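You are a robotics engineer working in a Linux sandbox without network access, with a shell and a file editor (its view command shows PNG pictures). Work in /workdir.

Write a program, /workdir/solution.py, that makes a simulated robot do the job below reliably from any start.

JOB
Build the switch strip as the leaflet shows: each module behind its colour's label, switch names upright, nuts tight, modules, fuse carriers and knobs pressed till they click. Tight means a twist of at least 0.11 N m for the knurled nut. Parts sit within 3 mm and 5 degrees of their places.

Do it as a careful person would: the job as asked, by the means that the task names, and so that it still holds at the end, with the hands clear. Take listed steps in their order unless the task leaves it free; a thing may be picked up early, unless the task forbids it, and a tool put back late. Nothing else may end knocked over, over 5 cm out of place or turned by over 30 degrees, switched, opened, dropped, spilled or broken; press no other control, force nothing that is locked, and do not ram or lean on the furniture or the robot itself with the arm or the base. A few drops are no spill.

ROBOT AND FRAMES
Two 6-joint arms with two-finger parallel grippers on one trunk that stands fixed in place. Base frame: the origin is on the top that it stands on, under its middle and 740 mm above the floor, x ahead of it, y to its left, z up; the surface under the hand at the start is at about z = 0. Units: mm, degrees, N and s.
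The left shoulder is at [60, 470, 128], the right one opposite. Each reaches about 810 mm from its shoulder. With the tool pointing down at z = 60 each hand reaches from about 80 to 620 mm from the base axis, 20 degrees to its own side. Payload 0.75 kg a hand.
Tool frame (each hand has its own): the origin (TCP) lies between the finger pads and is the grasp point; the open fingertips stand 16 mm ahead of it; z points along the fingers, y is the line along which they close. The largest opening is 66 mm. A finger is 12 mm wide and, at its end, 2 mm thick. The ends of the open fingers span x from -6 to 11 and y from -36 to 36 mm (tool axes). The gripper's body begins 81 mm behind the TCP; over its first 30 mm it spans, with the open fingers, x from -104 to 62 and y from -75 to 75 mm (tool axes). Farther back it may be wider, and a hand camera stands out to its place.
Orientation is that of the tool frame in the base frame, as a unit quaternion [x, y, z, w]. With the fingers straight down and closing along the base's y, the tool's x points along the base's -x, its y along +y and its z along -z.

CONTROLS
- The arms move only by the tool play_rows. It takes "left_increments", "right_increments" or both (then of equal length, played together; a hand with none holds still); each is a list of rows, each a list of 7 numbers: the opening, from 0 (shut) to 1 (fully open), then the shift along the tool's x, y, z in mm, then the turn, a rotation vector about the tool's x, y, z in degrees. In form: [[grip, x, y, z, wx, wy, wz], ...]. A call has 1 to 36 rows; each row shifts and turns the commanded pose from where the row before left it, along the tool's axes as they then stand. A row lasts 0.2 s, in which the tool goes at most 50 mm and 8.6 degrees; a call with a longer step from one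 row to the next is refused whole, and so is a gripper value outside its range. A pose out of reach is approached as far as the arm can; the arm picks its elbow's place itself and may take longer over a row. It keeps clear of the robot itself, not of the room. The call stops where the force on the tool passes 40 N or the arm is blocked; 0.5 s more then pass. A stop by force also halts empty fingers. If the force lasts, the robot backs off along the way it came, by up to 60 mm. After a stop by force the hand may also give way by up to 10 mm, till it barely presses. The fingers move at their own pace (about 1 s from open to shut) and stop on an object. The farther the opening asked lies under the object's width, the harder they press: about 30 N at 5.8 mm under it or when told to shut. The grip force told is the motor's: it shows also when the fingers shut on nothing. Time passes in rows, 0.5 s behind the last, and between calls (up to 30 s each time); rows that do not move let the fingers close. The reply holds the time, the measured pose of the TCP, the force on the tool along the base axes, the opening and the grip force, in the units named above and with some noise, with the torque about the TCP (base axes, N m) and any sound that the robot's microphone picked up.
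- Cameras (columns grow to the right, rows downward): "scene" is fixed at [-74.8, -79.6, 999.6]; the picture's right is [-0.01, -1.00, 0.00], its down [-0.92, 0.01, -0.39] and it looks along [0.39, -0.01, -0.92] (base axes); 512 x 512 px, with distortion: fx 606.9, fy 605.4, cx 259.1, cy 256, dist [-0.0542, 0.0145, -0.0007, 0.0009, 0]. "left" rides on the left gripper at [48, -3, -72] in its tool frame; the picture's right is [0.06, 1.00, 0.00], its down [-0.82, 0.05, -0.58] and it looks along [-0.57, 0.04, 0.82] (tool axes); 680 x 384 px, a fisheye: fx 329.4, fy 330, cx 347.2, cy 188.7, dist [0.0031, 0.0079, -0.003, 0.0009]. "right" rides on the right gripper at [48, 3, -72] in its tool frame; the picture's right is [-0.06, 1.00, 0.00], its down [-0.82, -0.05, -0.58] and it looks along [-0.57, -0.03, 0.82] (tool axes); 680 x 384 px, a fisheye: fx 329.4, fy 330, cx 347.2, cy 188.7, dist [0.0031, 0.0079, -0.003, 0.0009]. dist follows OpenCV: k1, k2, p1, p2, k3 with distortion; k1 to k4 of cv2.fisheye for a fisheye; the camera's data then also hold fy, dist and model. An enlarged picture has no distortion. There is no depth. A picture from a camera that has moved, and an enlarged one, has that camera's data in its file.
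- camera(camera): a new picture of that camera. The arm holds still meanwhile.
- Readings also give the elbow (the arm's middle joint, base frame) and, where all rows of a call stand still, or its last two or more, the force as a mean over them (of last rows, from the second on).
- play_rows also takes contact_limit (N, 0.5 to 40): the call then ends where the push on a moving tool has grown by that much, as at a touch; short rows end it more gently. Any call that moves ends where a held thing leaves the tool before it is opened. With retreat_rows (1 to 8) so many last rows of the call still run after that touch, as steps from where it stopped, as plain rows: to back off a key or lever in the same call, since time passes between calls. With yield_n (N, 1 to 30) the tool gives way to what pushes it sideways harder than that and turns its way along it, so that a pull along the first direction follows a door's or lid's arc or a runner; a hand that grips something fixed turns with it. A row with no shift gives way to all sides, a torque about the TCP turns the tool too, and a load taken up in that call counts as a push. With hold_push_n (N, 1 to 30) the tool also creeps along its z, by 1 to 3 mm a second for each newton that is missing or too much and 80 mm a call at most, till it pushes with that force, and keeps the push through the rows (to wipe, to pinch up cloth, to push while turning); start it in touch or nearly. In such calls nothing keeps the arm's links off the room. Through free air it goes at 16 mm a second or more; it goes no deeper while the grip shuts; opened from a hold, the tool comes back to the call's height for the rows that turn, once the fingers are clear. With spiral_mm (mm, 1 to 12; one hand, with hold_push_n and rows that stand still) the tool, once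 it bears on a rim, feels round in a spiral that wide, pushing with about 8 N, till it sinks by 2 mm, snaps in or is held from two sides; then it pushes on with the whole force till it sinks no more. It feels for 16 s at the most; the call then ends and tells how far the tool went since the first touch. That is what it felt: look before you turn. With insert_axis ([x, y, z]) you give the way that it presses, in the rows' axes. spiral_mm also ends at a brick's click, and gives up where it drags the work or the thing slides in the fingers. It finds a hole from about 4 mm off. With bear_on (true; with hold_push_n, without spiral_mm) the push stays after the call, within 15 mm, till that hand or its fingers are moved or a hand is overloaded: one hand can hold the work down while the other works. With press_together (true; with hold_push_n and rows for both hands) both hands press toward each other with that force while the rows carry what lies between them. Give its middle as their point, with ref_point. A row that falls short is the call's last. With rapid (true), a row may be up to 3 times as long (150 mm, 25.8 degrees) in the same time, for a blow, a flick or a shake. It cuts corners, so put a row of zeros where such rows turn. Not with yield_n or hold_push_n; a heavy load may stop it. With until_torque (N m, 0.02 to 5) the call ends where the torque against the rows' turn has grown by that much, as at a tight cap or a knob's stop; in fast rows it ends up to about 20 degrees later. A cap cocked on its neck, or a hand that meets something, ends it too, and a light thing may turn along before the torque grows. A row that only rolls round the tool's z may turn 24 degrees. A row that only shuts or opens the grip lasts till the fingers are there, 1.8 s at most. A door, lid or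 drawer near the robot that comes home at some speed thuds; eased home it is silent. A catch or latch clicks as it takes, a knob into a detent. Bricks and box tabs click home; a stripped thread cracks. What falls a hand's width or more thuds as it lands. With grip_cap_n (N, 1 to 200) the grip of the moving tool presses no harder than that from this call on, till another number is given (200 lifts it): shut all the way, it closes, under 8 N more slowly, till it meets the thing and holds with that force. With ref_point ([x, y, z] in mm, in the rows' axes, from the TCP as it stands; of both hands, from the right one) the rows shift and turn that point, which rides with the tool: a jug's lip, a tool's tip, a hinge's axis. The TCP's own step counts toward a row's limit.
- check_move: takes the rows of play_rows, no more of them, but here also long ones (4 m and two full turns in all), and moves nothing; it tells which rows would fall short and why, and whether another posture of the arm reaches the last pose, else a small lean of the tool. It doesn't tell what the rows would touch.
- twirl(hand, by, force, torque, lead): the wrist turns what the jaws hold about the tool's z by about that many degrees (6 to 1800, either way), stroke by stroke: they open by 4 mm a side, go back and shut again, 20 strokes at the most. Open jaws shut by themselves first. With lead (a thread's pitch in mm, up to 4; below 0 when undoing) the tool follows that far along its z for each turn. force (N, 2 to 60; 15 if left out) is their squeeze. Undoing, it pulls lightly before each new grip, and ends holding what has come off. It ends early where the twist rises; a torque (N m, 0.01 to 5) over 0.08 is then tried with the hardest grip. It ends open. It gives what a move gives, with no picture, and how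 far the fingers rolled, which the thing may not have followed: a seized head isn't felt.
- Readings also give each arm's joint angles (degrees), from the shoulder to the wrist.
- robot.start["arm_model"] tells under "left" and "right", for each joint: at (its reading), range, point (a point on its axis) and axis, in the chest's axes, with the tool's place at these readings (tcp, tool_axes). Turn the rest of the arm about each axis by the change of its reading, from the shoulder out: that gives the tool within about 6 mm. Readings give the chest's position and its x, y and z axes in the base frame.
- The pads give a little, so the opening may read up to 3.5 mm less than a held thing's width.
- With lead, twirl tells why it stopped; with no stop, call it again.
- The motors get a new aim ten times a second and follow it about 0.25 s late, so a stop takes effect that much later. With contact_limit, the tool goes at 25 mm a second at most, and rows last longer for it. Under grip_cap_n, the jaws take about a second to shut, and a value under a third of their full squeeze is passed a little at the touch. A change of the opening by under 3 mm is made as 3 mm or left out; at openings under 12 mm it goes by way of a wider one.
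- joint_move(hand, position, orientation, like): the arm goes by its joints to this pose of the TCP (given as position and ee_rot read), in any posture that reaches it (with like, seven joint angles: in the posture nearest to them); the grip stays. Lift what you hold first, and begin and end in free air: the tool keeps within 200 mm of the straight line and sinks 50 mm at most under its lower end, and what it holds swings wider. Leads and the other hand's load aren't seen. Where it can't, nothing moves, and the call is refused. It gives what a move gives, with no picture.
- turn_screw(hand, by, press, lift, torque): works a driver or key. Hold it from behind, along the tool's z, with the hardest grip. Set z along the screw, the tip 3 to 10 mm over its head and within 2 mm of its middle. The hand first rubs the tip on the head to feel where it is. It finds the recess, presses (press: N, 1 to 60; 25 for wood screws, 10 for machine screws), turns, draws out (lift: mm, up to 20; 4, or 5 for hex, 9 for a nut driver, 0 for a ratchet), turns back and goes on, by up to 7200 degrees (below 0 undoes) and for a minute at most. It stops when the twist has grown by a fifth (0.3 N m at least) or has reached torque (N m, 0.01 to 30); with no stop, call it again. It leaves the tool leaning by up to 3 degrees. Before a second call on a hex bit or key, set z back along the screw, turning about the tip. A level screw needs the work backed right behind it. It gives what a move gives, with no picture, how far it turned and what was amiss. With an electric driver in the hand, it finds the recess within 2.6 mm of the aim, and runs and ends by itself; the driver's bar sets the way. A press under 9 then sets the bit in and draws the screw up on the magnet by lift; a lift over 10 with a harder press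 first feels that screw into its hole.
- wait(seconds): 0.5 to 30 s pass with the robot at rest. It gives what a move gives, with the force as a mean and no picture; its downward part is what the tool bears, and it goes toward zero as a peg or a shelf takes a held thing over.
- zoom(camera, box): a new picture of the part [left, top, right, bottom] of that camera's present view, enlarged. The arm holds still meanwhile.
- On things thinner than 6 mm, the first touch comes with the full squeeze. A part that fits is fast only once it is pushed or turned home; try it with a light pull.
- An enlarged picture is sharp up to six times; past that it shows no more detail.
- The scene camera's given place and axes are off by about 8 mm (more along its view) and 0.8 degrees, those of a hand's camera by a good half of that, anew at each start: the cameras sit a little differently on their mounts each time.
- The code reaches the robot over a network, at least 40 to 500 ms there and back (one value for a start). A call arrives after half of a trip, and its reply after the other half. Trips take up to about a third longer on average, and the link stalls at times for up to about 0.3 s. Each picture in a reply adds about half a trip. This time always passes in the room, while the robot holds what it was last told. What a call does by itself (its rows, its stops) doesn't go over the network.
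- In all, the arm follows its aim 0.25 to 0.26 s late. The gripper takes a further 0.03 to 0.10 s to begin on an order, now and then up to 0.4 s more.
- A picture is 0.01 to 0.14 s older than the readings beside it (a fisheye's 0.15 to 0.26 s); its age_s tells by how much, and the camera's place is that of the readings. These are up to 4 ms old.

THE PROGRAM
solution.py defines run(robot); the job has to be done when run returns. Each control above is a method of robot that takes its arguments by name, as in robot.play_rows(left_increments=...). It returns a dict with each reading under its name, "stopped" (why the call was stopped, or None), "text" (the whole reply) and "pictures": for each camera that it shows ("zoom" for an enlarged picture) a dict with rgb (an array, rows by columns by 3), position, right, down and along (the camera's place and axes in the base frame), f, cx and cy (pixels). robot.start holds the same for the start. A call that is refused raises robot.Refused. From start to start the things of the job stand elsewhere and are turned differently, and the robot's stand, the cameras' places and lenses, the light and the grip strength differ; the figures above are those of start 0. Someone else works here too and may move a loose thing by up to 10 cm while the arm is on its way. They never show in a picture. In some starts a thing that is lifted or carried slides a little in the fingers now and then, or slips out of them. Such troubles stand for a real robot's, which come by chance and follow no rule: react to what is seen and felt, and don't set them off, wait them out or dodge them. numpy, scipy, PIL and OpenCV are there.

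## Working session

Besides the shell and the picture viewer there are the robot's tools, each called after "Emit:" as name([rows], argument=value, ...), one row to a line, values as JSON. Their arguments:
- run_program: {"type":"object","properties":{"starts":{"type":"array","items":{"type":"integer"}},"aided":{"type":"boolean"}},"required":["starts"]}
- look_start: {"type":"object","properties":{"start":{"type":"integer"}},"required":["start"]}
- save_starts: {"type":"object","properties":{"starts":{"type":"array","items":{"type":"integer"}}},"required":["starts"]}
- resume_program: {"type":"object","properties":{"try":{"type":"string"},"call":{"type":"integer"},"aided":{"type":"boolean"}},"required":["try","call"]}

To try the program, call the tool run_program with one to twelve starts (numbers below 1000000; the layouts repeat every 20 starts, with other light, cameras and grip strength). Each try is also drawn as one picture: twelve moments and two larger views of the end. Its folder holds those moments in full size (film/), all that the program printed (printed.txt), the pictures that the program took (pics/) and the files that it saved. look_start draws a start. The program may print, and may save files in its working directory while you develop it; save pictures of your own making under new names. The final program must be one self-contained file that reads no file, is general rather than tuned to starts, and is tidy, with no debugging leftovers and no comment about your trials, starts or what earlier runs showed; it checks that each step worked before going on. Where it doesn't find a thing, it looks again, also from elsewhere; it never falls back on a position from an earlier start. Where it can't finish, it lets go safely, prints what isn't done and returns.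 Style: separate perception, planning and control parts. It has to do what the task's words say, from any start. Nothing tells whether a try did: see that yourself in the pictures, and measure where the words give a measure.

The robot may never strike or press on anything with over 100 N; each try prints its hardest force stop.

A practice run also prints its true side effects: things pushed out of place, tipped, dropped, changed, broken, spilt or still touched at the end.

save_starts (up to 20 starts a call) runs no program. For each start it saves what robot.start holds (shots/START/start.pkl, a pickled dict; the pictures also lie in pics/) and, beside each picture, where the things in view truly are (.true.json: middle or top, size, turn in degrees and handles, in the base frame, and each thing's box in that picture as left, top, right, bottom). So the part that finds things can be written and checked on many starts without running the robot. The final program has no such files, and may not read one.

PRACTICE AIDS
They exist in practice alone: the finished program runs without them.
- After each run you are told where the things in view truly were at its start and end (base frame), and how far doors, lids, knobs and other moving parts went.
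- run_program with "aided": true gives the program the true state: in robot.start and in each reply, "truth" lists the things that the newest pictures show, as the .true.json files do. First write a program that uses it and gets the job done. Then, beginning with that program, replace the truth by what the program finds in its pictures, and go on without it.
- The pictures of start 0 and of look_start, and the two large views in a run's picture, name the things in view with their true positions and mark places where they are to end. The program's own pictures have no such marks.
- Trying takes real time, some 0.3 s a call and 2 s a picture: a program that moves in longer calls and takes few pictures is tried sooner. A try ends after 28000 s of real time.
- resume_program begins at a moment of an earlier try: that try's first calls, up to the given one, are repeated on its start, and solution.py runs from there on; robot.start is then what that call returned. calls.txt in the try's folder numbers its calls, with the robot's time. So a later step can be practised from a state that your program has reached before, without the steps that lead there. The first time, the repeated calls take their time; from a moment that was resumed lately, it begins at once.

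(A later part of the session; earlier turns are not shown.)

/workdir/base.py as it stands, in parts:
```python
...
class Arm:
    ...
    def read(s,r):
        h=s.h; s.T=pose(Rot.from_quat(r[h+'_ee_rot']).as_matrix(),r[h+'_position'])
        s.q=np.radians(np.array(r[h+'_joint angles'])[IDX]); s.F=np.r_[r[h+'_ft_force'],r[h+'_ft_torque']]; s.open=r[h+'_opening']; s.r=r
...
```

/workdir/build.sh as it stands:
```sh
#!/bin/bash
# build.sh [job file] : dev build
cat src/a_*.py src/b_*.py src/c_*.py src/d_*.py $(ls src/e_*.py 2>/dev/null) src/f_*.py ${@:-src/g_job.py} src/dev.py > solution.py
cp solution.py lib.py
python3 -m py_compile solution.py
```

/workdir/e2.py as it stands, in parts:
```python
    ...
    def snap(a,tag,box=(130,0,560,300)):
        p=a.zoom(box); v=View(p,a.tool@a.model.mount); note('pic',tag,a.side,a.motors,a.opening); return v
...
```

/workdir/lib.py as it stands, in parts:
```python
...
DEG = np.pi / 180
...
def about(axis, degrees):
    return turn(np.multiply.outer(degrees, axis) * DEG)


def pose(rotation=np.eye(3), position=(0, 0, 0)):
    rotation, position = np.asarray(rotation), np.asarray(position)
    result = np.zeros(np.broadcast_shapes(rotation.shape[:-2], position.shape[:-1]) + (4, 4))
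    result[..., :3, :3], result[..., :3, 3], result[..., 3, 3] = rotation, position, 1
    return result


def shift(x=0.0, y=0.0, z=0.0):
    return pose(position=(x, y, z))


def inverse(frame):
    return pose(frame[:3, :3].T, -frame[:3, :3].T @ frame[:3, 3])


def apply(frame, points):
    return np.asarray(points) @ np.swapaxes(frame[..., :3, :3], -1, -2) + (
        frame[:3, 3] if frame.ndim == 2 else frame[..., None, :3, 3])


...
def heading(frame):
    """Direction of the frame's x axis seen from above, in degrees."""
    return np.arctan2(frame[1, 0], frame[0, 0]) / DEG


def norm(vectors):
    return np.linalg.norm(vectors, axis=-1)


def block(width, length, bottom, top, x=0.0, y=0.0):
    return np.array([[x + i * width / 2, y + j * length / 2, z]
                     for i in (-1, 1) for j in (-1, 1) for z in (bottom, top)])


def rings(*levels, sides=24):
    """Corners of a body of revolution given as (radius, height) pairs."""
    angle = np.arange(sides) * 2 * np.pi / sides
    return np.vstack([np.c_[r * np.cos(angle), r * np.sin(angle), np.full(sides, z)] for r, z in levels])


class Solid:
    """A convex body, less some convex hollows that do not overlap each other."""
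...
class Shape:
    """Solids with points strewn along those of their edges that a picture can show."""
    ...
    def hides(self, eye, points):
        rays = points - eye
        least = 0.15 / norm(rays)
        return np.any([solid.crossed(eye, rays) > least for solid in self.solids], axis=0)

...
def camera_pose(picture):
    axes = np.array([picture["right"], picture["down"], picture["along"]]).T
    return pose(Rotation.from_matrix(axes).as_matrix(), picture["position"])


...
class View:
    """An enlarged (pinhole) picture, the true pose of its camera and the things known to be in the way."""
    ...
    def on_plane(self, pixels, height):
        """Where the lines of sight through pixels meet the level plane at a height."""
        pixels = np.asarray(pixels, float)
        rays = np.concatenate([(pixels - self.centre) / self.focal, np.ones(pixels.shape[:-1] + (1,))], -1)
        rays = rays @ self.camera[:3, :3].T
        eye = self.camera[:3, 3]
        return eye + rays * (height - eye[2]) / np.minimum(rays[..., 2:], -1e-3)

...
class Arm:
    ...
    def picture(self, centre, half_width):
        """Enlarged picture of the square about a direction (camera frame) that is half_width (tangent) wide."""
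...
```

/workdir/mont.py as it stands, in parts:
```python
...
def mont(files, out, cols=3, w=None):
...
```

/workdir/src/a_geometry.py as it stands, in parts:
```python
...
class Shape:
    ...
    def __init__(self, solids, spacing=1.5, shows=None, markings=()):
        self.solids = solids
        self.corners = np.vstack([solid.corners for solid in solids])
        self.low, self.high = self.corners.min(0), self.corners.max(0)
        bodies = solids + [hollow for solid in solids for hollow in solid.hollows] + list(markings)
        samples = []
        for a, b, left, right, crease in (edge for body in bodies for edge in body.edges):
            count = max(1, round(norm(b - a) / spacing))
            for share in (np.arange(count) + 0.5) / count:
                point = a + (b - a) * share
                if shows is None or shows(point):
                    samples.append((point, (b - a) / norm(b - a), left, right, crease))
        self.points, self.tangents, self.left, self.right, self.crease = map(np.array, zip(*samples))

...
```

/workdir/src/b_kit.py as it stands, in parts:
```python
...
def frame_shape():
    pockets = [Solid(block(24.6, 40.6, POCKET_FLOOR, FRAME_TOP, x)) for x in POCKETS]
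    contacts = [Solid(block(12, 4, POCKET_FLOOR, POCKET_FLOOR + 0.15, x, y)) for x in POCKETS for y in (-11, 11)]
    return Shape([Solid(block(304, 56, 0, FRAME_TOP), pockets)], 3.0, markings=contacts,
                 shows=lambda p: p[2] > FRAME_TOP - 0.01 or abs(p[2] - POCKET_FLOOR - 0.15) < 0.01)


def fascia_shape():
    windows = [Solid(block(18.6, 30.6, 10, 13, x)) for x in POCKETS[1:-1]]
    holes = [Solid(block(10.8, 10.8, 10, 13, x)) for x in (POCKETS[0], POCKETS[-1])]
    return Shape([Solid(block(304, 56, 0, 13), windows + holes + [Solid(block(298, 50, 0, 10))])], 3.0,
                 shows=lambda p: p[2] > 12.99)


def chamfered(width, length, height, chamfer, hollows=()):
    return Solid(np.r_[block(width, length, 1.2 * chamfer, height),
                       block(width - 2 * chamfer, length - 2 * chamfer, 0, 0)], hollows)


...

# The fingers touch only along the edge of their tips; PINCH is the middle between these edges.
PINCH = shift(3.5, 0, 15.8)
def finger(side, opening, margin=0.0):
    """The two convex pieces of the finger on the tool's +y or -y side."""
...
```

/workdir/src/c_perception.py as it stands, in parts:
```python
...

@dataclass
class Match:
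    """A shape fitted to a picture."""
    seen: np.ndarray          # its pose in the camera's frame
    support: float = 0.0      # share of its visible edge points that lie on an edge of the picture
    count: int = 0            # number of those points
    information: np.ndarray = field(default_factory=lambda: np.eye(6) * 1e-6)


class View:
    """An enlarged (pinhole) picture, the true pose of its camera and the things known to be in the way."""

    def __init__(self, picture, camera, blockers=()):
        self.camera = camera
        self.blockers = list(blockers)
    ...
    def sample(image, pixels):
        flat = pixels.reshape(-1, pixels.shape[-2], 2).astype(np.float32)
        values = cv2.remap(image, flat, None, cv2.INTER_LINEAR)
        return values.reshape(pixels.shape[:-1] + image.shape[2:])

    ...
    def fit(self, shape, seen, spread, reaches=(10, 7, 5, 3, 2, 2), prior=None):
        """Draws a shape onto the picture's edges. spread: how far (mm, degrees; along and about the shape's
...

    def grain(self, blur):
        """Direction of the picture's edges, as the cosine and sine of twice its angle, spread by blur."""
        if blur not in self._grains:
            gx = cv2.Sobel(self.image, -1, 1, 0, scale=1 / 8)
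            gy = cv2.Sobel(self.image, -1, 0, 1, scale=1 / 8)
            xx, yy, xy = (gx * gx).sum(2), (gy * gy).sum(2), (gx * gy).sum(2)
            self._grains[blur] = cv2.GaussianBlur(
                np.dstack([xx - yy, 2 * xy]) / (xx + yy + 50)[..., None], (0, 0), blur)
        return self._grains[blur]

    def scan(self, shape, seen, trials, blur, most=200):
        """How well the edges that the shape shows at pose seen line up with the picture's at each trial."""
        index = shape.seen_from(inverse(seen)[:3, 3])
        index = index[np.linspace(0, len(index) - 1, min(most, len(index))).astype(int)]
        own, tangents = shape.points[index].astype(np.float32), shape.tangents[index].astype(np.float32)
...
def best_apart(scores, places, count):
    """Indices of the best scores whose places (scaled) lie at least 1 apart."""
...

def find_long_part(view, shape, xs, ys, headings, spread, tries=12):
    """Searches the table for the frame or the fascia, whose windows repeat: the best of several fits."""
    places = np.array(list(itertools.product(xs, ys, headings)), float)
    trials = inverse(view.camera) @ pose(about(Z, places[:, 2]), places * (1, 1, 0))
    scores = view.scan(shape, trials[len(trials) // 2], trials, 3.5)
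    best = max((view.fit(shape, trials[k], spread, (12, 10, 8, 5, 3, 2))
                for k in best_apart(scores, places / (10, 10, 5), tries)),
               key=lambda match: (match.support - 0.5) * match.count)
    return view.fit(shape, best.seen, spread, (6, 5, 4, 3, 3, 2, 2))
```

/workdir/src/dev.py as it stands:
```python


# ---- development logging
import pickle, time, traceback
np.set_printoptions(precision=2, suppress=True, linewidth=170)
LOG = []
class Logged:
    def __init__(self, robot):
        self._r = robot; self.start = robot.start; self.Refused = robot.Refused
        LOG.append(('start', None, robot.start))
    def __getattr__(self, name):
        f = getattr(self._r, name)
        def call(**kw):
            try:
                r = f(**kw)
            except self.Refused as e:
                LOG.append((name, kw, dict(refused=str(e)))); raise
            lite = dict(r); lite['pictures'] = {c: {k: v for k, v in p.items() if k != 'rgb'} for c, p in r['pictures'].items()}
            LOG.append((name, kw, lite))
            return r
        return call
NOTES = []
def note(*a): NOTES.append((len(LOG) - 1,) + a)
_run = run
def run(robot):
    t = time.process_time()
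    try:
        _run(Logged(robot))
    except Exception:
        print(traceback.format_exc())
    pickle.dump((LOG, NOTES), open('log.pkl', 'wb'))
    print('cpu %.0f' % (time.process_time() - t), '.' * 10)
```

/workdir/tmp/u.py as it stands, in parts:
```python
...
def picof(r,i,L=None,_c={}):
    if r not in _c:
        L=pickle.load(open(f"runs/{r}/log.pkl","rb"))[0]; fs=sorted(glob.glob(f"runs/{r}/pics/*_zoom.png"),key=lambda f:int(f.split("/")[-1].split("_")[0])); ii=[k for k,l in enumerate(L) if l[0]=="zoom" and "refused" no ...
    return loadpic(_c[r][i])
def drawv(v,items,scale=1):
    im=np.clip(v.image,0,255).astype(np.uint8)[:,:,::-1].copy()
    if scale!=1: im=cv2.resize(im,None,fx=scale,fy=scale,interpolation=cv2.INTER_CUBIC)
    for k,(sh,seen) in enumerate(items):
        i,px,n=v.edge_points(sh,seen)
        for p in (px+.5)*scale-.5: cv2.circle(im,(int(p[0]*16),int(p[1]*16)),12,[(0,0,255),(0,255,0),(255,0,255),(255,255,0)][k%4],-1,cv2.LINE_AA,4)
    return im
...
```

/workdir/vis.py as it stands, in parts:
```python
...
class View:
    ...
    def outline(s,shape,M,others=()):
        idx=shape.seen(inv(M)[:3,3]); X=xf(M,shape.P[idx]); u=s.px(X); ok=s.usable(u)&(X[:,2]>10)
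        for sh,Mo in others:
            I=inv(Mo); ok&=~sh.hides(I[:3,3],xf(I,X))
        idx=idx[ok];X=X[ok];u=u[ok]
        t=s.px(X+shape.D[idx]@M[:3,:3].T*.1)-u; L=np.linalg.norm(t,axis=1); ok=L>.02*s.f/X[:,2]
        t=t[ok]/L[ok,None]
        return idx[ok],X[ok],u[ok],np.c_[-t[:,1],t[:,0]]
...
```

```bash
cd /workdir
cat tmp/cache.py; cat > tmp/v1.py <<'E'
from tmp.u import *
S=pickle.load(open('tmp/survey.pkl','rb'))
print(type(S), S[3].keys(), [(p[0],p[1],p[2]) for p in S[3]['pics']])
ims=[]
for k in (3,12):
    s=S[k]
    for p in [p for p in s['pics'] if p[0] in('survey','labels')][:4]:
        ims.append(picof(s['run'],p[2])['rgb'][:,:,::-1])
print([i.shape for i in ims])
ims=[cv2.resize(i,(680,434)) for i in ims]
cv2.imwrite('tmp/a.png',np.vstack([np.hstack(ims[i:i+2]) for i in (0,2,4)]))
E
python3 -m tmp.v1; ls runs/004_start8/pics | head -50
```

```text
import sys; sys.path.insert(0,'tmp')
from u import *
from s8 import recal
import io,contextlib
out={}
for s in range(20):
    r=f'007_start{s}' if s<2 else f'009_start{s}' if s<11 else f'010_start{s}'
    if s<2:
        with contextlib.redirect_stdout(io.StringIO()): L,N,arms,cal=recal(r)
        F=cal.frame
    else:
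        L,N,arms=loadrun(r); end=[n for n in N if n[1]=='end'][0]; F=end[3]
        for h in arms: arms[h].model.errors=end[2][h][0]
        print(s,[round(n[3],2) for n in N if n[1]=='cal'],np.abs([n[6] for n in N if n[1]=='cal']).max(0))
    out[s]=dict(run=r,frame=F,truth=L[0][2]['truth'],errors={h:a.model.errors for h,a in arms.items()},pics=[(n[2],n[3],n[0],arms[n[3]].model.tool(n[4]),arms[n[3]].model.mount,n[5]) for n in N if n[1]=='pic'])
pickle.dump(out,open('tmp/survey.pkl','wb'))
E=np.array([e for o in out.values() for e in o['errors'].values()]); print(E[:,:6].std(0)/DEG,E[:,6:9].std(0),E[:,9:12].std(0)/DEG,E[:,12:15].std(0),E[:,15:].std(0)/DEG)
ims=[]
for s in range(20):
    p=[p for p in out[s]['pics'] if p[0]=='survey'][1 if s%2 else 5]; ims.append(picof(out[s]['run'],p[2])['rgb'][:400,:,::-1])
mont(ims,'tmp/a.png',4,480)
<class 'dict'> dict_keys(['run', 'frame', 'truth', 'errors', 'pics']) [('first', 'right', 3), ('cal', 'right', 5), ('cal', 'right', 7), ('cal', 'right', 9), ('cal', 'right', 12), ('cal', 'right', 14), ('survey', 'right', 16), ('survey', 'right', 18), ('survey', 'right', 20), ('survey', 'right', 22), ('labels', 'right', 24), ('fingertips', 'right', 25), ('first', 'left', 28), ('cal', 'left', 30), ('cal', 'left', 32), ('cal', 'left', 34), ('cal', 'left', 37), ('cal', 'left', 39), ('survey', 'left', 41), ('survey', 'left', 43), ('survey', 'left', 45), ('survey', 'left', 47), ('labels', 'left', 49), ('fingertips', 'left', 50)]
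[(680, 680, 3), (680, 680, 3), (680, 680, 3), (680, 680, 3), (680, 680, 3), (680, 680, 3), (680, 680, 3), (680, 680, 3)]
000_left.json
000_left.png
000_right.json
000_right.png
000_scene.json
000_scene.png
002_scene.json
002_scene.png
003_zoom.json
003_zoom.png
004_zoom.json
004_zoom.png
005_zoom.json
005_zoom.png
006_zoom.json
006_zoom.png
007_zoom.json
007_zoom.png
008_zoom.json
008_zoom.png
009_zoom.json
009_zoom.png
010_zoom.json
010_zoom.png
011_zoom.json
011_zoom.png
012_zoom.json
012_zoom.png
013_zoom.json
013_zoom.png
014_zoom.json
014_zoom.png
016_zoom.json
016_zoom.png
017_zoom.json
017_zoom.png
018_zoom.json
018_zoom.png
```

View /workdir/tmp/a.png

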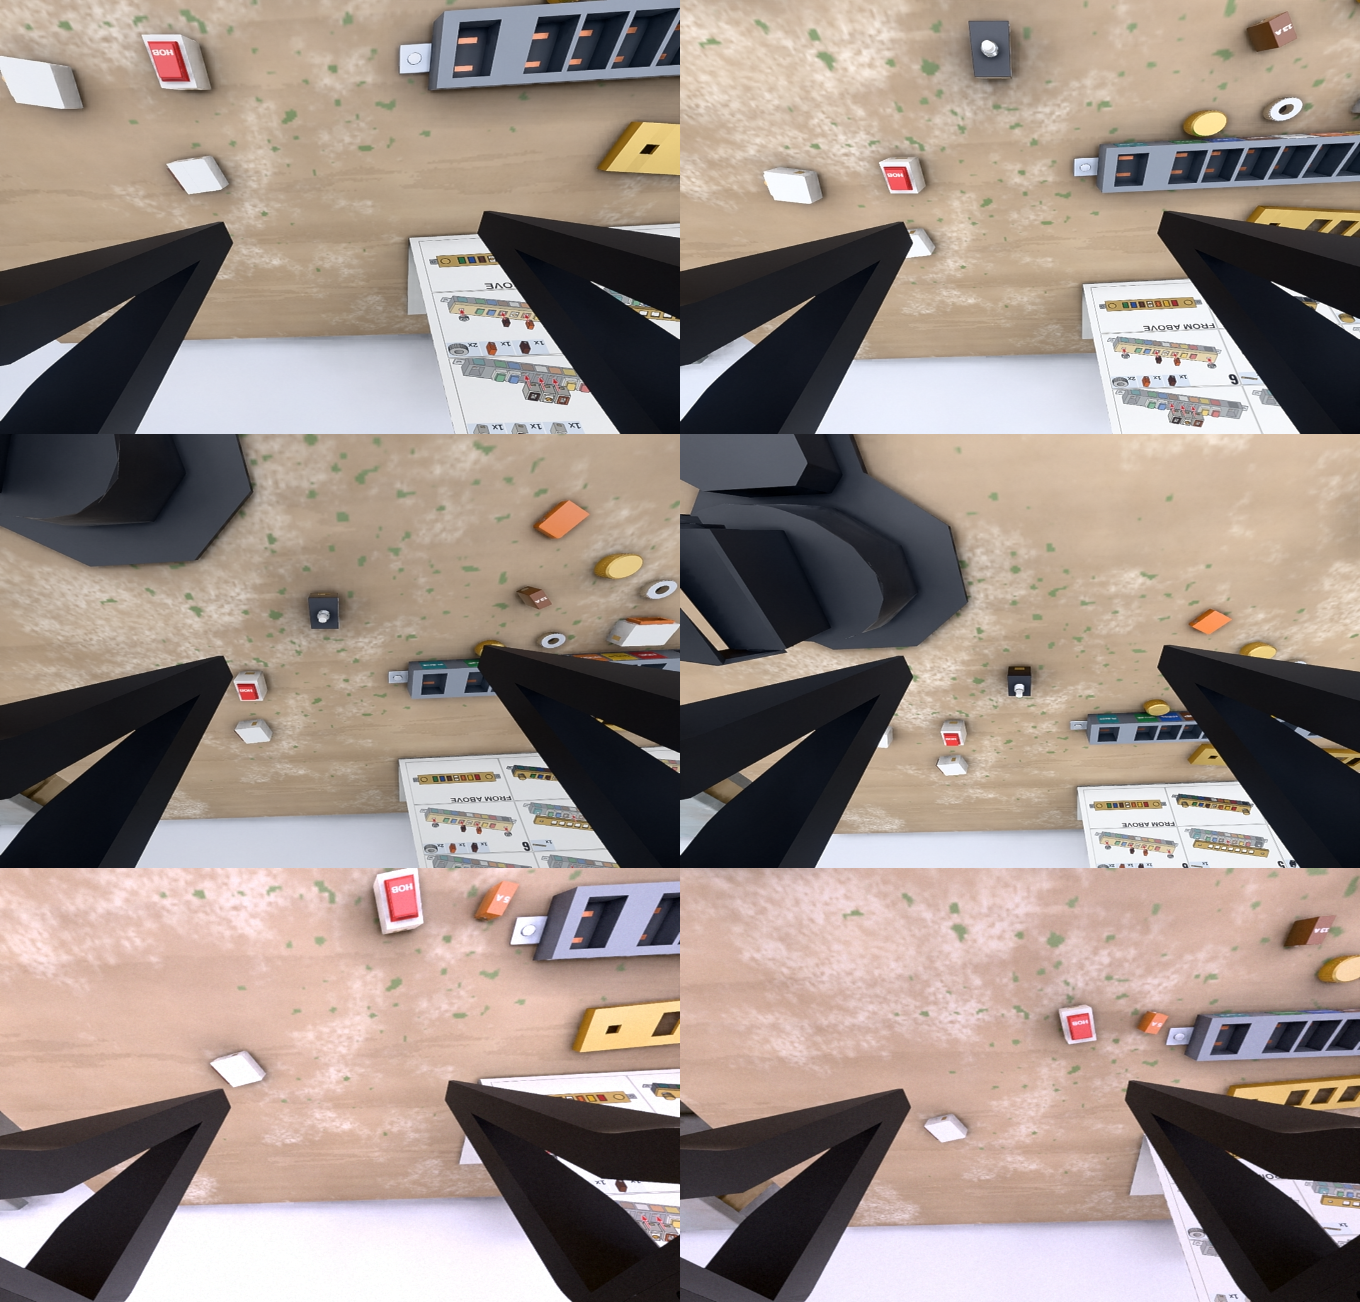

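```bash
cd /workdir && cat > tmp/v2.py <<'E'
from tmp.u import *
ims=[]
for k in range(20):
    st=pickle.load(open(f'shots/{k}/start.pkl','rb')); p=st['pictures']['scene']
    if k==0: print({a:b for a,b in p.items() if a!='rgb'})
    K=np.array([[p['f'],0,p['cx']],[0,p['fy'],p['cy']],[0,0,1]]); im=cv2.undistort(p['rgb'],K,np.array(p['dist']))
    ims.append(im[:260,:,::-1])
    if k==0:
        v=View(dict(p,rgb=im),camera_pose(p))
        c=cv2.undistortPoints(np.array([[[116,30]],[[379,15]],[[143.5,193.5]]],float),K,np.array(p['dist']),P=K)[:,0]
        print(v.on_plane(c[2],0)); 
        for z in (250,266,280): q=v.on_plane(c[:2],z); print(z,q,norm(q[0]-q[1]))
mont(ims,'tmp/a.png',4,380)
E
python3 -m tmp.v2
```

```text
{'position': array([-74.8, -79.6, 999.6]), 'right': array([-0.01, -1.  ,  0.  ]), 'down': array([-0.92,  0.01, -0.39]), 'along': array([ 0.39, -0.01, -0.92]), 'f': 606.9, 'cx': 259.1, 'cy': 256.0, 'fy': 605.4, 'dist': array([-0.05,  0.01, -0.  ,  0.  ,  0.  ]), 'model': 'radial', 'age_s': 0.067}
[480.31 128.53   0.  ]
250 [[ 643.05  140.46  250.  ]
 [ 668.25 -286.75  250.  ]] 427.94757696620894
266 [[ 627.73  135.76  266.  ]
 [ 652.39 -282.33  266.  ]] 418.8131569669302
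280 [[ 614.32  131.65  280.  ]
 [ 638.51 -278.46  280.  ]] 410.8205394675613
```

View /workdir/tmp/a.png

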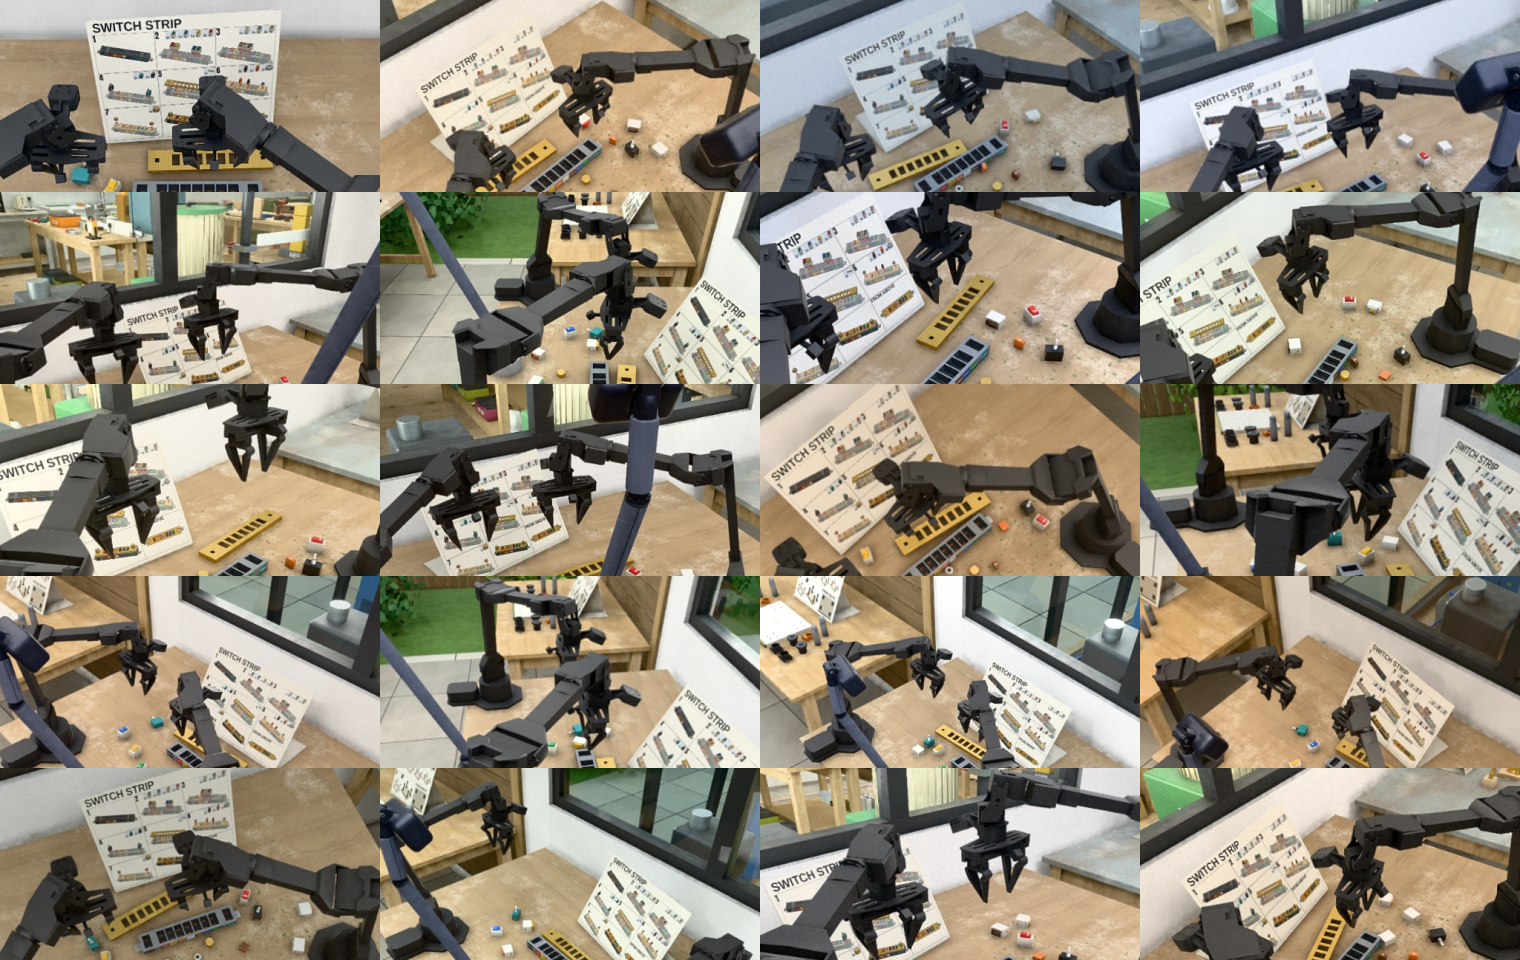

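```bash
cd /workdir && python3 - <<'E'
s=open('src/b_kit.py').read()
i=s.index('def chamfered'); j=s.index('# The fingers touch')
new='''def chamfered(width, length, height, chamfer):
    return Solid(np.r_[block(width, length, 1.2 * chamfer, height),
                       block(width - 2 * chamfer, length - 2 * chamfer, 0, 0)])


def wall_probes(width, length, z):
    """Points with outward normals on the four walls of a block."""
    shares = (-0.3, -0.1, 0.1, 0.3)
    return ([(side * width / 2, share * length, z, side, 0, 0) for side in (-1, 1) for share in shares]
            + [(share * width, side * length / 2, z, 0, side, 0) for side in (-1, 1) for share in shares])


def top_probes(xs, ys, z):
    return [(x, y, z, 0, 0, 1) for x in xs for y in ys]


class Kind:
    """A sort of part, standing upright on its origin. All sorts look the same after a half turn about z.

    size is that of the body, which the fingers grip. paint lists points (with normals) that show the
    part's own colour, casing those that are white whatever its colour.
    """

    def __init__(self, name, size, solids, paint, casing=(), is_round=False):
        self.name, self.size, self.is_round = name, np.array(size, float), is_round
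        self.shape = Shape(solids, 1.5 if max(size) > 30 else 1.0)
        self.paint, self.casing = np.array(paint, float), np.array(casing, float).reshape(-1, 6)

    def resting(self, rotation):
        """The part's pose when it lies turned like that with the middle of its body over the origin."""
        centred = pose(rotation) @ shift(z=-self.size[2] / 2)
        return shift(z=-apply(centred, self.shape.corners)[:, 2].min()) @ centred


def module(name, tops, paint, casing=wall_probes(23.7, 39.7, 12) + wall_probes(23.7, 39.7, 24)):
    return Kind(name, (24, 40, 32), [chamfered(23.7, 39.7, 31.85, 1.3), *tops], paint, casing)


FRAME, FASCIA = frame_shape(), fascia_shape()
LEAFLET = Shape([Solid([(x, y, z) for x in (-210, 210) for y, z in ((0, 0), (130, 267), (230, 0))])], 4.0,
                shows=lambda p: p[1] < 100)
BEZEL, BEZEL_WALLS = block(17.7, 29.7, 31.85, 35.85), wall_probes(17.7, 29.7, 34.3)
BEZEL_CORNERS = top_probes((-7.4, 7.4), (-12, -8, 8, 12), 35.85)
SWITCH = module("switch", [Solid(BEZEL), Solid(block(14.5, 26.2, 35.85, 39.2))],
                BEZEL_WALLS + wall_probes(14.5, 26.2, 37) + top_probes((-5, 0, 5), (-11, -2, 2, 11), 39.2))
LAMP = module("pilot lamp", [Solid(BEZEL), Solid(rings((6, 35.85), (6, 38.2), (3.6, 40.6)))],
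              BEZEL_WALLS + BEZEL_CORNERS)
HOLDER = module("fuse holder", [Solid(BEZEL, [Solid(block(11.6, 23.6, 32.2, 35.85))])], BEZEL_WALLS + BEZEL_CORNERS)
DIMMER = module("dimmer", [Solid(rings((5, 31.85), (5, 45))), Solid(rings((3, 45), (3, 58.7)))], casing=(),
                paint=wall_probes(23.7, 39.7, 16) + top_probes((-8, 8), (-16, -10, 10, 16), 31.85))
CARRIER = Kind("fuse carrier", (11, 23, 27.5), [chamfered(10.8, 22.8, 27.4, 0.9)],
               wall_probes(10.8, 22.8, 14) + top_probes((-3, 0, 3), (-9, -7, 7, 9), 27.4))
NUT = Kind("nut", (22.4, 22.4, 10), [Solid(rings((11.2, 0), (11.2, 10)), [Solid(rings((5.4, 0), (5.4, 10)))])],
           top_probes((-6, 6), (-6, 6), 10), is_round=True)
KNOB = Kind("knob", (26.6, 26.6, 18), [Solid(rings((13.3, 0), (13.3, 16.5), (11.8, 18)))],
            top_probes((-6, 0, 6), (-6, 0, 6), 18), is_round=True)
KINDS = (SWITCH, LAMP, HOLDER, DIMMER, CARRIER, NUT, KNOB)
RESTS = (np.eye(3), about(Y, 90), about(X, 90), about(Y, 180))

'''
open('src/b_kit.py','w').write(s[:i]+new+s[j:])
s=open('src/c_perception.py').read()
s=s.replace('''    def grain(self, blur):
        """Direction of the picture's edges, as the cosine and sine of twice its angle, spread by blur."""
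        if blur not in self._grains:
            gx = cv2.Sobel(self.image, -1, 1, 0, scale=1 / 8)
            gy = cv2.Sobel(self.image, -1, 0, 1, scale=1 / 8)
            xx, yy, xy = (gx * gx).sum(2), (gy * gy).sum(2), (gx * gy).sum(2)
            self._grains[blur] = cv2.GaussianBlur(
                np.dstack([xx - yy, 2 * xy]) / (xx + yy + 50)[..., None], (0, 0), blur)
        return self._grains[blur]
''','''    def grain(self, blur):
        if blur not in self._grains:
            self._grains[blur] = grain_of(self.image, blur)
        return self._grains[blur]

    def colours(self, shape, seen, probes):
        """Linear colours at those probes (points with normals) of a shape that are in plain view."""
        eye = inverse(seen)[:3, 3]
        sight = eye - probes[:, :3]
        points = probes[(sight * probes[:, 3:]).sum(1) > 0.3 * norm(sight), :3]
        points = apply(seen, points[~shape.hides(eye, points)])
        points = points[self.shows(points)]
        return self.sample(self.linear, self.pixels(points)) if len(points) else np.zeros((0, 3))
''')
s=s.replace('''@dataclass
class Match:''','''def grain_of(image, blur):
    """Direction of a picture's edges, as the cosine and sine of twice its angle, spread by blur."""
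    gx, gy = cv2.Sobel(image, -1, 1, 0, scale=1 / 8), cv2.Sobel(image, -1, 0, 1, scale=1 / 8)
    xx, yy, xy = (gx * gx).sum(2), (gy * gy).sum(2), (gx * gy).sum(2)
    return cv2.GaussianBlur(np.dstack([xx - yy, 2 * xy]) / (xx + yy + 50)[..., None], (0, 0), blur)


@dataclass
class Match:''')
s=s.replace('''np.eye(6) * 1e-6)


class View''','''np.eye(6) * 1e-6)

    @property
    def merit(self):
        return (self.support - 0.4) * self.count


class View''')
i=s.index('def find_long_part')
s=s[:i]+'''def find_long_part(views, shape, xs, ys, headings, spread, tries=12):
    """Searches the table for a long thing whose features repeat. Gives the view that shows it best, and the fit."""
    places = np.array(list(itertools.product(xs, ys, headings)), float)
    trials = pose(about(Z, places[:, 2]), places * (1, 1, 0))
    scores = np.array([view.scan(shape, inverse(view.camera) @ trials[len(trials) // 2],
                                 inverse(view.camera) @ trials, 3.5, 200 // len(views) + 40) for view in views])
    fits = []
    for k in best_apart(scores.sum(0), places / (10, 10, 5), tries):
        view = views[scores[:, k].argmax()]
        fits.append((view, view.fit(shape, inverse(view.camera) @ trials[k], spread, (12, 10, 8, 5, 3, 2))))
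    view, best = max(fits, key=lambda fit: fit[1].merit)
    return view, view.fit(shape, best.seen, spread, (6, 5, 4, 3, 3, 2, 2))


class Outline:
    """The rectangle or circle that the top of a resting body shows, and the kinds that rest like that."""

    PIXEL = 1.25

    def __init__(self, width, length, height, is_round):
        self.height, self.rests, self.stencils = height, [], []
        if is_round:
            angle = np.arange(60) * 6 * DEG
            normals = np.c_[np.cos(angle), np.sin(angle)]
            points = normals * width / 2
        else:
            sides = [(side * width / 2, y, 1, 0) for side in (-1, 1) for y in np.arange(1 - length / 2, length / 2)]
            ends = [(x, side * length / 2, 0, 1) for side in (-1, 1) for x in np.arange(1 - width / 2, width / 2)]
            points, normals = np.hsplit(np.array(sides + ends), 2)
        self.headings = np.arange(0, 1 if is_round else 180, 10)
        half = int(norm(points).max() / self.PIXEL) + 1
        for rotation in about(Z, self.headings)[:, :2, :2]:
            column, row = (np.round(points @ rotation.T / self.PIXEL).astype(int) + half).T
            u, v = rotation @ normals.T
            stencil = np.zeros((2, 2 * half + 1, 2 * half + 1), np.float32)
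            np.add.at(stencil, (slice(None), row, column), np.array([u * u - v * v, 2 * u * v]) / len(points))
            self.stencils.append(stencil)

    def peaks(self, view, low, high):
        """Scores and level poses of the places between two corners where a picture shows this outline."""
        xs, ys = (np.arange(a, b, self.PIXEL) for a, b in zip(low, high))
        grid = np.stack([*np.meshgrid(xs, ys), np.full((len(ys), len(xs)), self.height)], -1)
        pixels = view.pixels(apply(inverse(view.camera), grid)).astype(np.float32)
        fineness = self.PIXEL * view.focal / (view.camera[2, 3] - self.height)
        image = cv2.GaussianBlur(view.image, (0, 0), max(0.35 * fineness, 0.1))
        grain = grain_of(cv2.remap(image, pixels, None, cv2.INTER_LINEAR, borderMode=cv2.BORDER_REPLICATE), 1.0)
        layers = cv2.split(grain)
        scores = np.array([sum(cv2.filter2D(layer, -1, part) for layer, part in zip(layers, stencil))
                           for stencil in self.stencils])
        best = scores.max(0)
        summits = (best > 0.33) & (best >= cv2.dilate(best, np.ones((5, 5))))
        return [(best[row, column], pose(about(Z, self.headings[scores[:, row, column].argmax()]),
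                                         (xs[column], ys[row], 0))) for row, column in np.argwhere(summits)]


def outlines():
    found = {}
    for kind, rotation in itertools.product(KINDS, RESTS):
        rest = kind.resting(rotation)
        width, length, depth = np.abs(rotation) @ kind.size
        standing = abs(rotation[2, 2]) > 0.5
        height = apply(rest, Z * kind.size[2] / 2)[2] + (depth / 2 if standing or not kind.is_round else 0)
        key = (round(width), round(length), round(height), kind.is_round and standing)
        if key not in found:
            found[key] = Outline(width, length, height, key[3])
        found[key].rests += [(kind, pose(about(Z, half_turn)) @ rest) for half_turn in ((0,) if standing else (0, 180))]
    return list(found.values())
'''
open('src/c_perception.py','w').write(s)
E
cat > e0.py <<'E'
def run(robot): pass
E
./build.sh e_common.py e0.py; cat > tmp/d1.py <<'E'
from tmp.u import *
import time
S=pickle.load(open('tmp/survey.pkl','rb'))
FING=Shape(finger(1,66,1.)+finger(-1,66,1.),50)
def sviews(s,tag='survey'):
    return [View(picof(s['run'],p[2]),p[3]@p[4],[(FING,inverse(p[4]))]) for p in s['pics'] if p[0]==tag]
if __name__=='__main__':
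  out={}; ims=[]
  for k in range(20):
    s=S[k]; vs=sviews(s); t=time.time(); use=[vs[i] for i in (0,1,4,5)]
    v,m=find_long_part(use,FASCIA,np.arange(330,520,4),np.arange(-440,200,4),np.arange(-99,-80,3),(20,20,.5,.2,.2,5)); P=v.camera@m.seen
    tr=[x for x in s['truth'] if 'fascia' in x['name']]
    v2,m2=find_long_part(use,LEAFLET,np.arange(420,640,4),np.arange(-400,200,6),np.arange(-100,-79,2),(20,20,.5,2,.2,5)); Q=v2.camera@m2.seen
    print(k,'%.1fs'%(time.time()-t),round(m.support,2),m.count,P[:3,3],round(heading(P),1),tr and (tr[0]['centre'][:2],tr[0]['yaw']),'| %.2f'%m2.support,m2.count,Q[:3,3],round(heading(Q),1))
    out[k]=(P,Q); ims.append(drawv(v2,[(LEAFLET,m2.seen),(FASCIA,inverse(v2.camera)@P)]))
  pickle.dump(out,open('tmp/long.pkl','wb')); mont(ims,'tmp/a.png',5,380)
E
python3 -m tmp.d1
```

```text
0 1.7s 0.99 422 [ 443.79 -139.53    0.59] -89.8 ([446.0, -132.0], -89.0) | 0.99 147 [512.28 -91.16   0.01] -86.9
1 1.7s 0.99 461 [461.28  -7.5    0.29] -92.5 ([454.0, -6.0], 88.0) | 0.98 125 [ 548.02 -120.51   -0.03] -87.9
2 1.7s 0.99 431 [431.74  -5.43   0.42] -99.2 ([437.0, -6.0], -99.0) | 0.97 138 [ 541.21 -159.72   -0.08] -88.2
3 1.7s 0.99 496 [467.36  59.28   0.01] -98.8 ([472.0, 59.0], -99.0) | 0.99 143 [566.19 -49.47   0.01] -88.7
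4 1.7s 0.99 458 [ 363.63 -149.82    0.52] -90.2 ([368.0, -152.0], -90.0) | 0.97 163 [ 442.99 -239.02   -0.88] -82.2
5 1.7s 0.99 478 [ 374.71 -146.94    0.28] -96.6 ([375.0, -146.0], -96.0) | 0.98 104 [ 523.21 -130.63    0.82] -71.6
6 1.7s 0.99 496 [ 411.28 -289.23   -0.1 ] -84.9 ([419.0, -285.0], 96.0) | 1.00 142 [502.32 -49.09  -0.05] -91.2
7 1.6s 0.99 496 [406.11  86.97   0.22] -88.9 ([404.0, 88.0], -89.0) | 0.94 155 [523.79 -65.41   0.32] -95.5
8 1.7s 0.98 496 [ 414.55 -385.8     0.75] -88.5 ([412.0, -386.0], -88.0) | 0.90 151 [519.66 -53.4   -0.39] -98.9
9 1.7s 0.99 485 [ 396.58 -221.13    0.55] -87.3 ([389.0, -220.0], 93.0) | 0.95 172 [532.49 -60.63  -0.67] -74.2
10 1.6s 0.99 496 [ 382.42 -160.26    0.27] -97.4 ([382.0, -158.0], 83.0) | 0.99 152 [521.26 -77.06   0.01] -84.7
11 1.6s 0.99 381 [ 473.38 -110.17    0.54] -94.1 ([467.0, -112.0], 86.0) | 0.99 131 [567.18  15.97   0.02] -90.8
12 1.6s 0.99 496 [448.14  58.59   0.47] -85.5 ([448.0, 63.0], -85.0) | 0.96 168 [526.89  37.18  -0.12] -89.1
13 1.6s 0.98 383 [ 408.34 -135.73    0.51] -91.6 ([410.0, -136.0], -92.0) | 0.95 160 [ 522.7  -219.26   -0.12] -80.4
14 1.7s 0.99 496 [393.95  90.35   0.66] -83.7 ([393.0, 94.0], -83.0) | 1.00 149 [483.58  -6.51  -0.37] -91.0
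15 1.7s 0.99 395 [451.23 -65.84   0.9 ] -84.9 ([447.0, -73.0], 94.0) | 1.00 134 [559.01   5.97  -0.05] -101.4
16 1.7s 0.99 496 [408.41  40.11   0.32] -79.0 ([405.0, 43.0], -79.0) | 0.95 155 [504.56 -88.68  -0.02] -91.1
17 1.6s 0.99 496 [378.    58.21   0.23] -91.3 ([377.0, 59.0], -91.0) | 1.00 143 [481.83 -12.94  -0.07] -100.0
18 1.6s 0.99 493 [444.06  28.92   1.25] -87.9 ([443.0, 32.0], 93.0) | 0.92 140 [549.55 -76.36  -0.09] -82.0
19 1.6s 0.99 464 [ 455.61 -166.94    0.35] -74.4 ([449.0, -168.0], -75.0) | 0.98 128 [ 569.49 -165.38   -0.09] -83.3
```

```bash
cd /workdir && python3 - <<'E'
s=open('src/c_perception.py').read()
s+='''

OUTLINES = outlines()
ON_TABLE = (3, 3, 0.4, 0.5, 0.5, 6)


@dataclass
class Reading:
    """One way to read a thing in a picture."""
    kind: Kind
    pose: np.ndarray
    support: float
    merit: float              # mm of its edges that the picture bears out, less those that it does not
    paint: np.ndarray         # linear colours where it would show its own colour
    casing: np.ndarray        # and where it would be white

    @property
    def middle(self):
        return apply(self.pose, Z * self.kind.size[2] / 2)


def read_thing(view, kind, guess, reaches):
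    """Fits a kind to the picture, starting from a pose at rest."""
    spread = np.r_[np.abs(guess[:3, :3].T) @ ON_TABLE[:3], np.abs(guess[:3, :3].T) @ ON_TABLE[3:]]
    match = view.fit(kind.shape, inverse(view.camera) @ guess, spread, reaches)
    return Reading(kind, view.camera @ match.seen, match.support, match.merit * kind.shape.spacing,
                   *(view.colours(kind.shape, match.seen, probes) for probes in (kind.paint, kind.casing)))


def find_things(view, low, high, most=24):
    """The things that lie on the table between two corners, each as its readings, the best one first."""
    peaks = sorted(((score, outline, place) for outline in OUTLINES for score, place in outline.peaks(view, low, high)),
                   key=lambda peak: -peak[0] * peak[1].girth ** 0.3)
    back, candidates = inverse(view.camera), []
    for _, outline, place in peaks:
        middle = apply(place, Z * outline.height / 2)
        if len(candidates) >= most or not view.shows(apply(back @ place, outline.rim)).mean() > 0.7:
            continue
        if any(found[0].support > 0.7 and norm(found[0].middle - middle) < found[0].kind.size[0] / 2
               and found[0].merit > outline.girth for found in candidates):
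            continue
        reach = int(np.clip(2.5 * view.focal / apply(back, middle)[2], 4, 12))
        readings = [read_thing(view, kind, place @ rest, (reach, reach // 2 + 1, 3, 2)) for kind, rest in outline.rests]
        candidates.append(sorted(readings, key=lambda reading: -reading.merit))
    things = []
    for readings in sorted(candidates, key=lambda readings: -readings[0].merit):
        best = readings[0]
        if best.support > 0.5 and not any(covers(view, other[0], best) for other in things):
            things.append(readings)
    return things


def covers(view, reading, other):
    """Whether two readings claim the same part of a picture."""
    def hull(one):
        pixels = view.pixels(apply(inverse(view.camera) @ one.pose, one.kind.shape.corners))
        return cv2.convexHull(pixels.astype(np.float32))
    hulls = hull(reading), hull(other)
    return cv2.intersectConvexConvex(*hulls)[0] > 0.4 * min(map(cv2.contourArea, hulls))
'''
s=s.replace('''        self.headings = np.arange(0, 1 if''','''        self.girth, self.rim = len(points), np.c_[points[::4], np.full(len(points[::4]), height)]
        self.headings = np.arange(0, 1 if''')
open('src/c_perception.py','w').write(s)
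s=open('src/a_geometry.py').read()
s=s.replace("        self.solids = solids\n","        self.solids, self.spacing = solids, spacing\n")
open('src/a_geometry.py','w').write(s)
E
./build.sh e_common.py e0.py; cat > tmp/d2.py <<'E'
from tmp.d1 import *
LONG=pickle.load(open('tmp/long.pkl','rb'))
FH=Shape([Solid(block(304,56,0,30.5)),Solid(block(346,24,0,7))],50); FA=Shape([Solid(block(306,58,0,14))],50)
POST=Shape([Solid(rings((60,0),(60,30),(28,60),(28,900),sides=8))],500); BASE=Shape([Solid(rings((112,0),(112,20),(70,130),sides=8))],500)
print(len(OUTLINES),[(o.girth,round(o.height),len(o.rests)) for o in OUTLINES])
def kindof(n): return [k for k in KINDS if k.name.split()[-1] in n.replace('dimmer knob','knob')][0]
ims=[]; RES={}
for k in map(int,sys.argv[1:]) if sys.argv[1:] else range(20):
    s=S[k]; vs=sviews(s); t=time.time(); found=[]
    for v in vs:
        b=inverse(v.camera); v.blockers+=[(FH,b@s['frame']),(FA,b@LONG[k][0]),(LEAFLET,b@LONG[k][1]),(POST,b),(BASE,b@shift(60,470)),(BASE,b@shift(60,-470))]
        c=v.camera[:3,3]; th=find_things(v,(max(c[0]-20,20),c[1]-330),(min(c[0]+230,600),c[1]+330)); found+=[(r[0],v) for r in th]
    tr=[x for x in s['truth'] if 'fascia' not in x['name']]; used=set(); miss=[]; sup=[]
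    for x in tr:
        near=[i for i,(r,v) in enumerate(found) if norm(r.middle[:2]-x['centre'][:2])<24]; used|=set(near)
        good=[i for i in near if (found[i][0].kind.size==kindof(x['name']).size).all() and (abs(found[i][0].pose[2,2])>.5)==(x['tilt']<45)]
        if not good: miss.append((x['name'],x['centre'],x['tilt'],[(found[i][0].kind.name,round(found[i][0].support,2)) for i in near]))
        else: sup.append(max(found[i][0].support for i in good))
    extra=[(r.kind.name,r.middle.round().tolist(),round(r.support,2),round(r.merit)) for i,(r,v) in enumerate(found) if i not in used]
    print(k,'%.0fs'%(time.time()-t),len(tr),'minsup %.2f'%min(sup),'MISS',miss,'EXTRA',extra)
    ims+=[drawv(v,[(r.kind.shape,inverse(v.camera)@r.pose) for r,u in found if u is v])[:400] for v in vs]
mont(ims[:8],'tmp/a.png',2,680)
E
python3 -m tmp.d2 0 1 2 3
```

```text
17 [(124, 32, 4), (142, 24, 8), (110, 40, 8), (126, 39, 1), (126, 41, 1), (126, 36, 1), (126, 59, 1), (64, 28, 1), (98, 11, 2), (74, 23, 2), (66, 27, 1), (60, 10, 2), (64, 11, 2), (64, 11, 2), (60, 18, 2), (88, 13, 2), (88, 13, 2)]
0 18s 15 minsup 0.62 MISS [('brown fuse carrier', [298.0, -228.0, 14.0], 0, []), ('knurled nut', [293.0, -75.0, 5.0], 0, []), ('dimmer knob', [292.0, -156.0, 9.0], 0, [])] EXTRA [('fuse holder', [448.0, -206.0, 20.0], 0.53, 34), ('switch', [446.0, -104.0, 23.0], 0.53, 33), ('switch', [446.0, -130.0, 23.0], 0.52, 32), ('fuse holder', [347.0, -108.0, 20.0], 0.66, 53), ('fuse holder', [348.0, -81.0, 20.0], 0.65, 52), ('fuse holder', [347.0, -136.0, 20.0], 0.65, 51), ('fuse holder', [347.0, -163.0, 20.0], 0.64, 49), ('fuse holder', [346.0, -191.0, 20.0], 0.62, 46), ('fuse holder', [345.0, -236.0, 20.0], 0.62, 45), ('dimmer', [327.0, -243.0, 43.0], 0.6, 61), ('fuse carrier', [340.0, -266.0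, 5.0], 0.87, 60), ('pilot lamp', [344.0, -194.0, 20.0], 0.8, 48), ('fuse holder', [446.0, -65.0, 20.0], 0.52, 30), ('dimmer', [341.0, -56.0, 43.0], 0.59, 59), ('fuse holder', [351.0, 26.0, 20.0], 0.65, 52), ('fuse holder', [349.0, -20.0, 20.0], 0.65, 51)]
1 19s 15 minsup 0.62 MISS [('orange fuse carrier', [324.0, -304.0, 14.0], 0, []), ('brown fuse carrier', [190.0, -163.0, 6.0], 90, [])] EXTRA [('switch', [361.0, -235.0, 20.0], 0.63, 55), ('switch', [361.0, -136.0, 20.0], 0.62, 52), ('switch', [361.0, -163.0, 20.0], 0.62, 52), ('switch', [361.0, -190.0, 20.0], 0.61, 50), ('fuse holder', [460.0, -84.0, 20.0], 0.53, 33), ('switch', [354.0, -107.0, 23.0], 0.65, 53), ('switch', [355.0, -80.0, 23.0], 0.63, 49), ('fuse holder', [355.0, -187.0, 20.0], 0.64, 49), ('pilot lamp', [356.0, -131.0, 16.0], 0.54, 48), ('switch', [354.0, -161.0, 23.0], 0.62, 47), ('switch', [354.0, -233.0, 23.0], 0.61, 45), ('dimmer', [336.0, -240.0, 43.0], 0.6, 62), ('fuse holder', [461.0, -46.0, 20.0], 0.51, 27), ('fuse holder', [356.0, -43.0, 20.0], 0.66, 54), ('fuse holder', [356.0, -71.0, 20.0], 0.66, 53), ('fuse holder', [357.0, 30.0, 20.0], 0.65, 51), ('fuse holder', [356.0, -16.0, 20.0], 0.65, 51), ('pilot lamp', [356.0, -100.0, 16.0], 0.53, 38)]
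2 19s 15 minsup 0.54 MISS [('white pilot lamp', [373.0, -407.0, 12.0], 90, []), ('brown fuse carrier', [233.0, -211.0, 14.0], 0, [])] EXTRA [('dimmer', [361.0, -194.0, 16.0], 0.54, 55), ('fuse holder', [361.0, -238.0, 20.0], 0.5, 32), ('fuse holder', [344.0, -232.0, 20.0], 0.66, 53), ('fuse holder', [344.0, -159.0, 20.0], 0.65, 52), ('fuse holder', [344.0, -186.0, 20.0], 0.64, 50), ('switch', [343.0, -79.0, 23.0], 0.63, 50), ('switch', [343.0, -133.0, 23.0], 0.62, 46), ('pilot lamp', [342.0, -107.0, 25.0], 0.61, 46), ('pilot lamp', [344.0, -47.0, 16.0], 0.53, 36), ('fuse carrier', [339.0, -262.0, 5.0], 0.85, 60), ('dimmer', [324.0, -239.0, 43.0], 0.58, 56), ('pilot lamp', [342.0, -189.0, 20.0], 0.8, 50), ('fuse holder', [436.0, 7.0, 20.0], 0.51, 26), ('dimmer', [337.0, -51.0, 43.0], 0.62, 59), ('fuse holder', [344.0, -14.0, 20.0], 0.69, 59), ('fuse holder', [345.0, 31.0, 20.0], 0.68, 58), ('dimmer', [345.0, -99.0, 16.0], 0.52, 22), ('fuse carrier', [340.0, 65.0, 5.0], 0.67, 39)]
3 18s 15 minsup 0.66 MISS [('white pilot lamp', [352.0, -533.0, 12.0], 90, []), ('brown fuse carrier', [227.0, -150.0, 14.0], 0, [('knob', 0.71)]), ('dimmer knob', [304.0, -172.0, 9.0], 0, [])] EXTRA [('dimmer', [579.0, -210.0, 43.0], 0.53, 31), ('fuse holder', [345.0, -186.0, 20.0], 0.66, 54), ('pilot lamp', [343.0, -107.0, 25.0], 0.63, 51), ('pilot lamp', [345.0, -74.0, 16.0], 0.56, 48), ('switch', [344.0, -133.0, 23.0], 0.62, 47), ('switch', [343.0, -232.0, 23.0], 0.57, 37), ('dimmer', [325.0, -239.0, 43.0], 0.6, 63), ('switch', [458.0, 10.0, 23.0], 0.53, 34), ('fuse holder', [345.0, -41.0, 20.0], 0.66, 53), ('fuse holder', [345.0, -14.0, 20.0], 0.66, 52), ('fuse holder', [345.0, -69.0, 20.0], 0.65, 52), ('fuse holder', [345.0, 31.0, 20.0], 0.65, 51), ('pilot lamp', [345.0, -98.0, 16.0], 0.52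, 36)]
```

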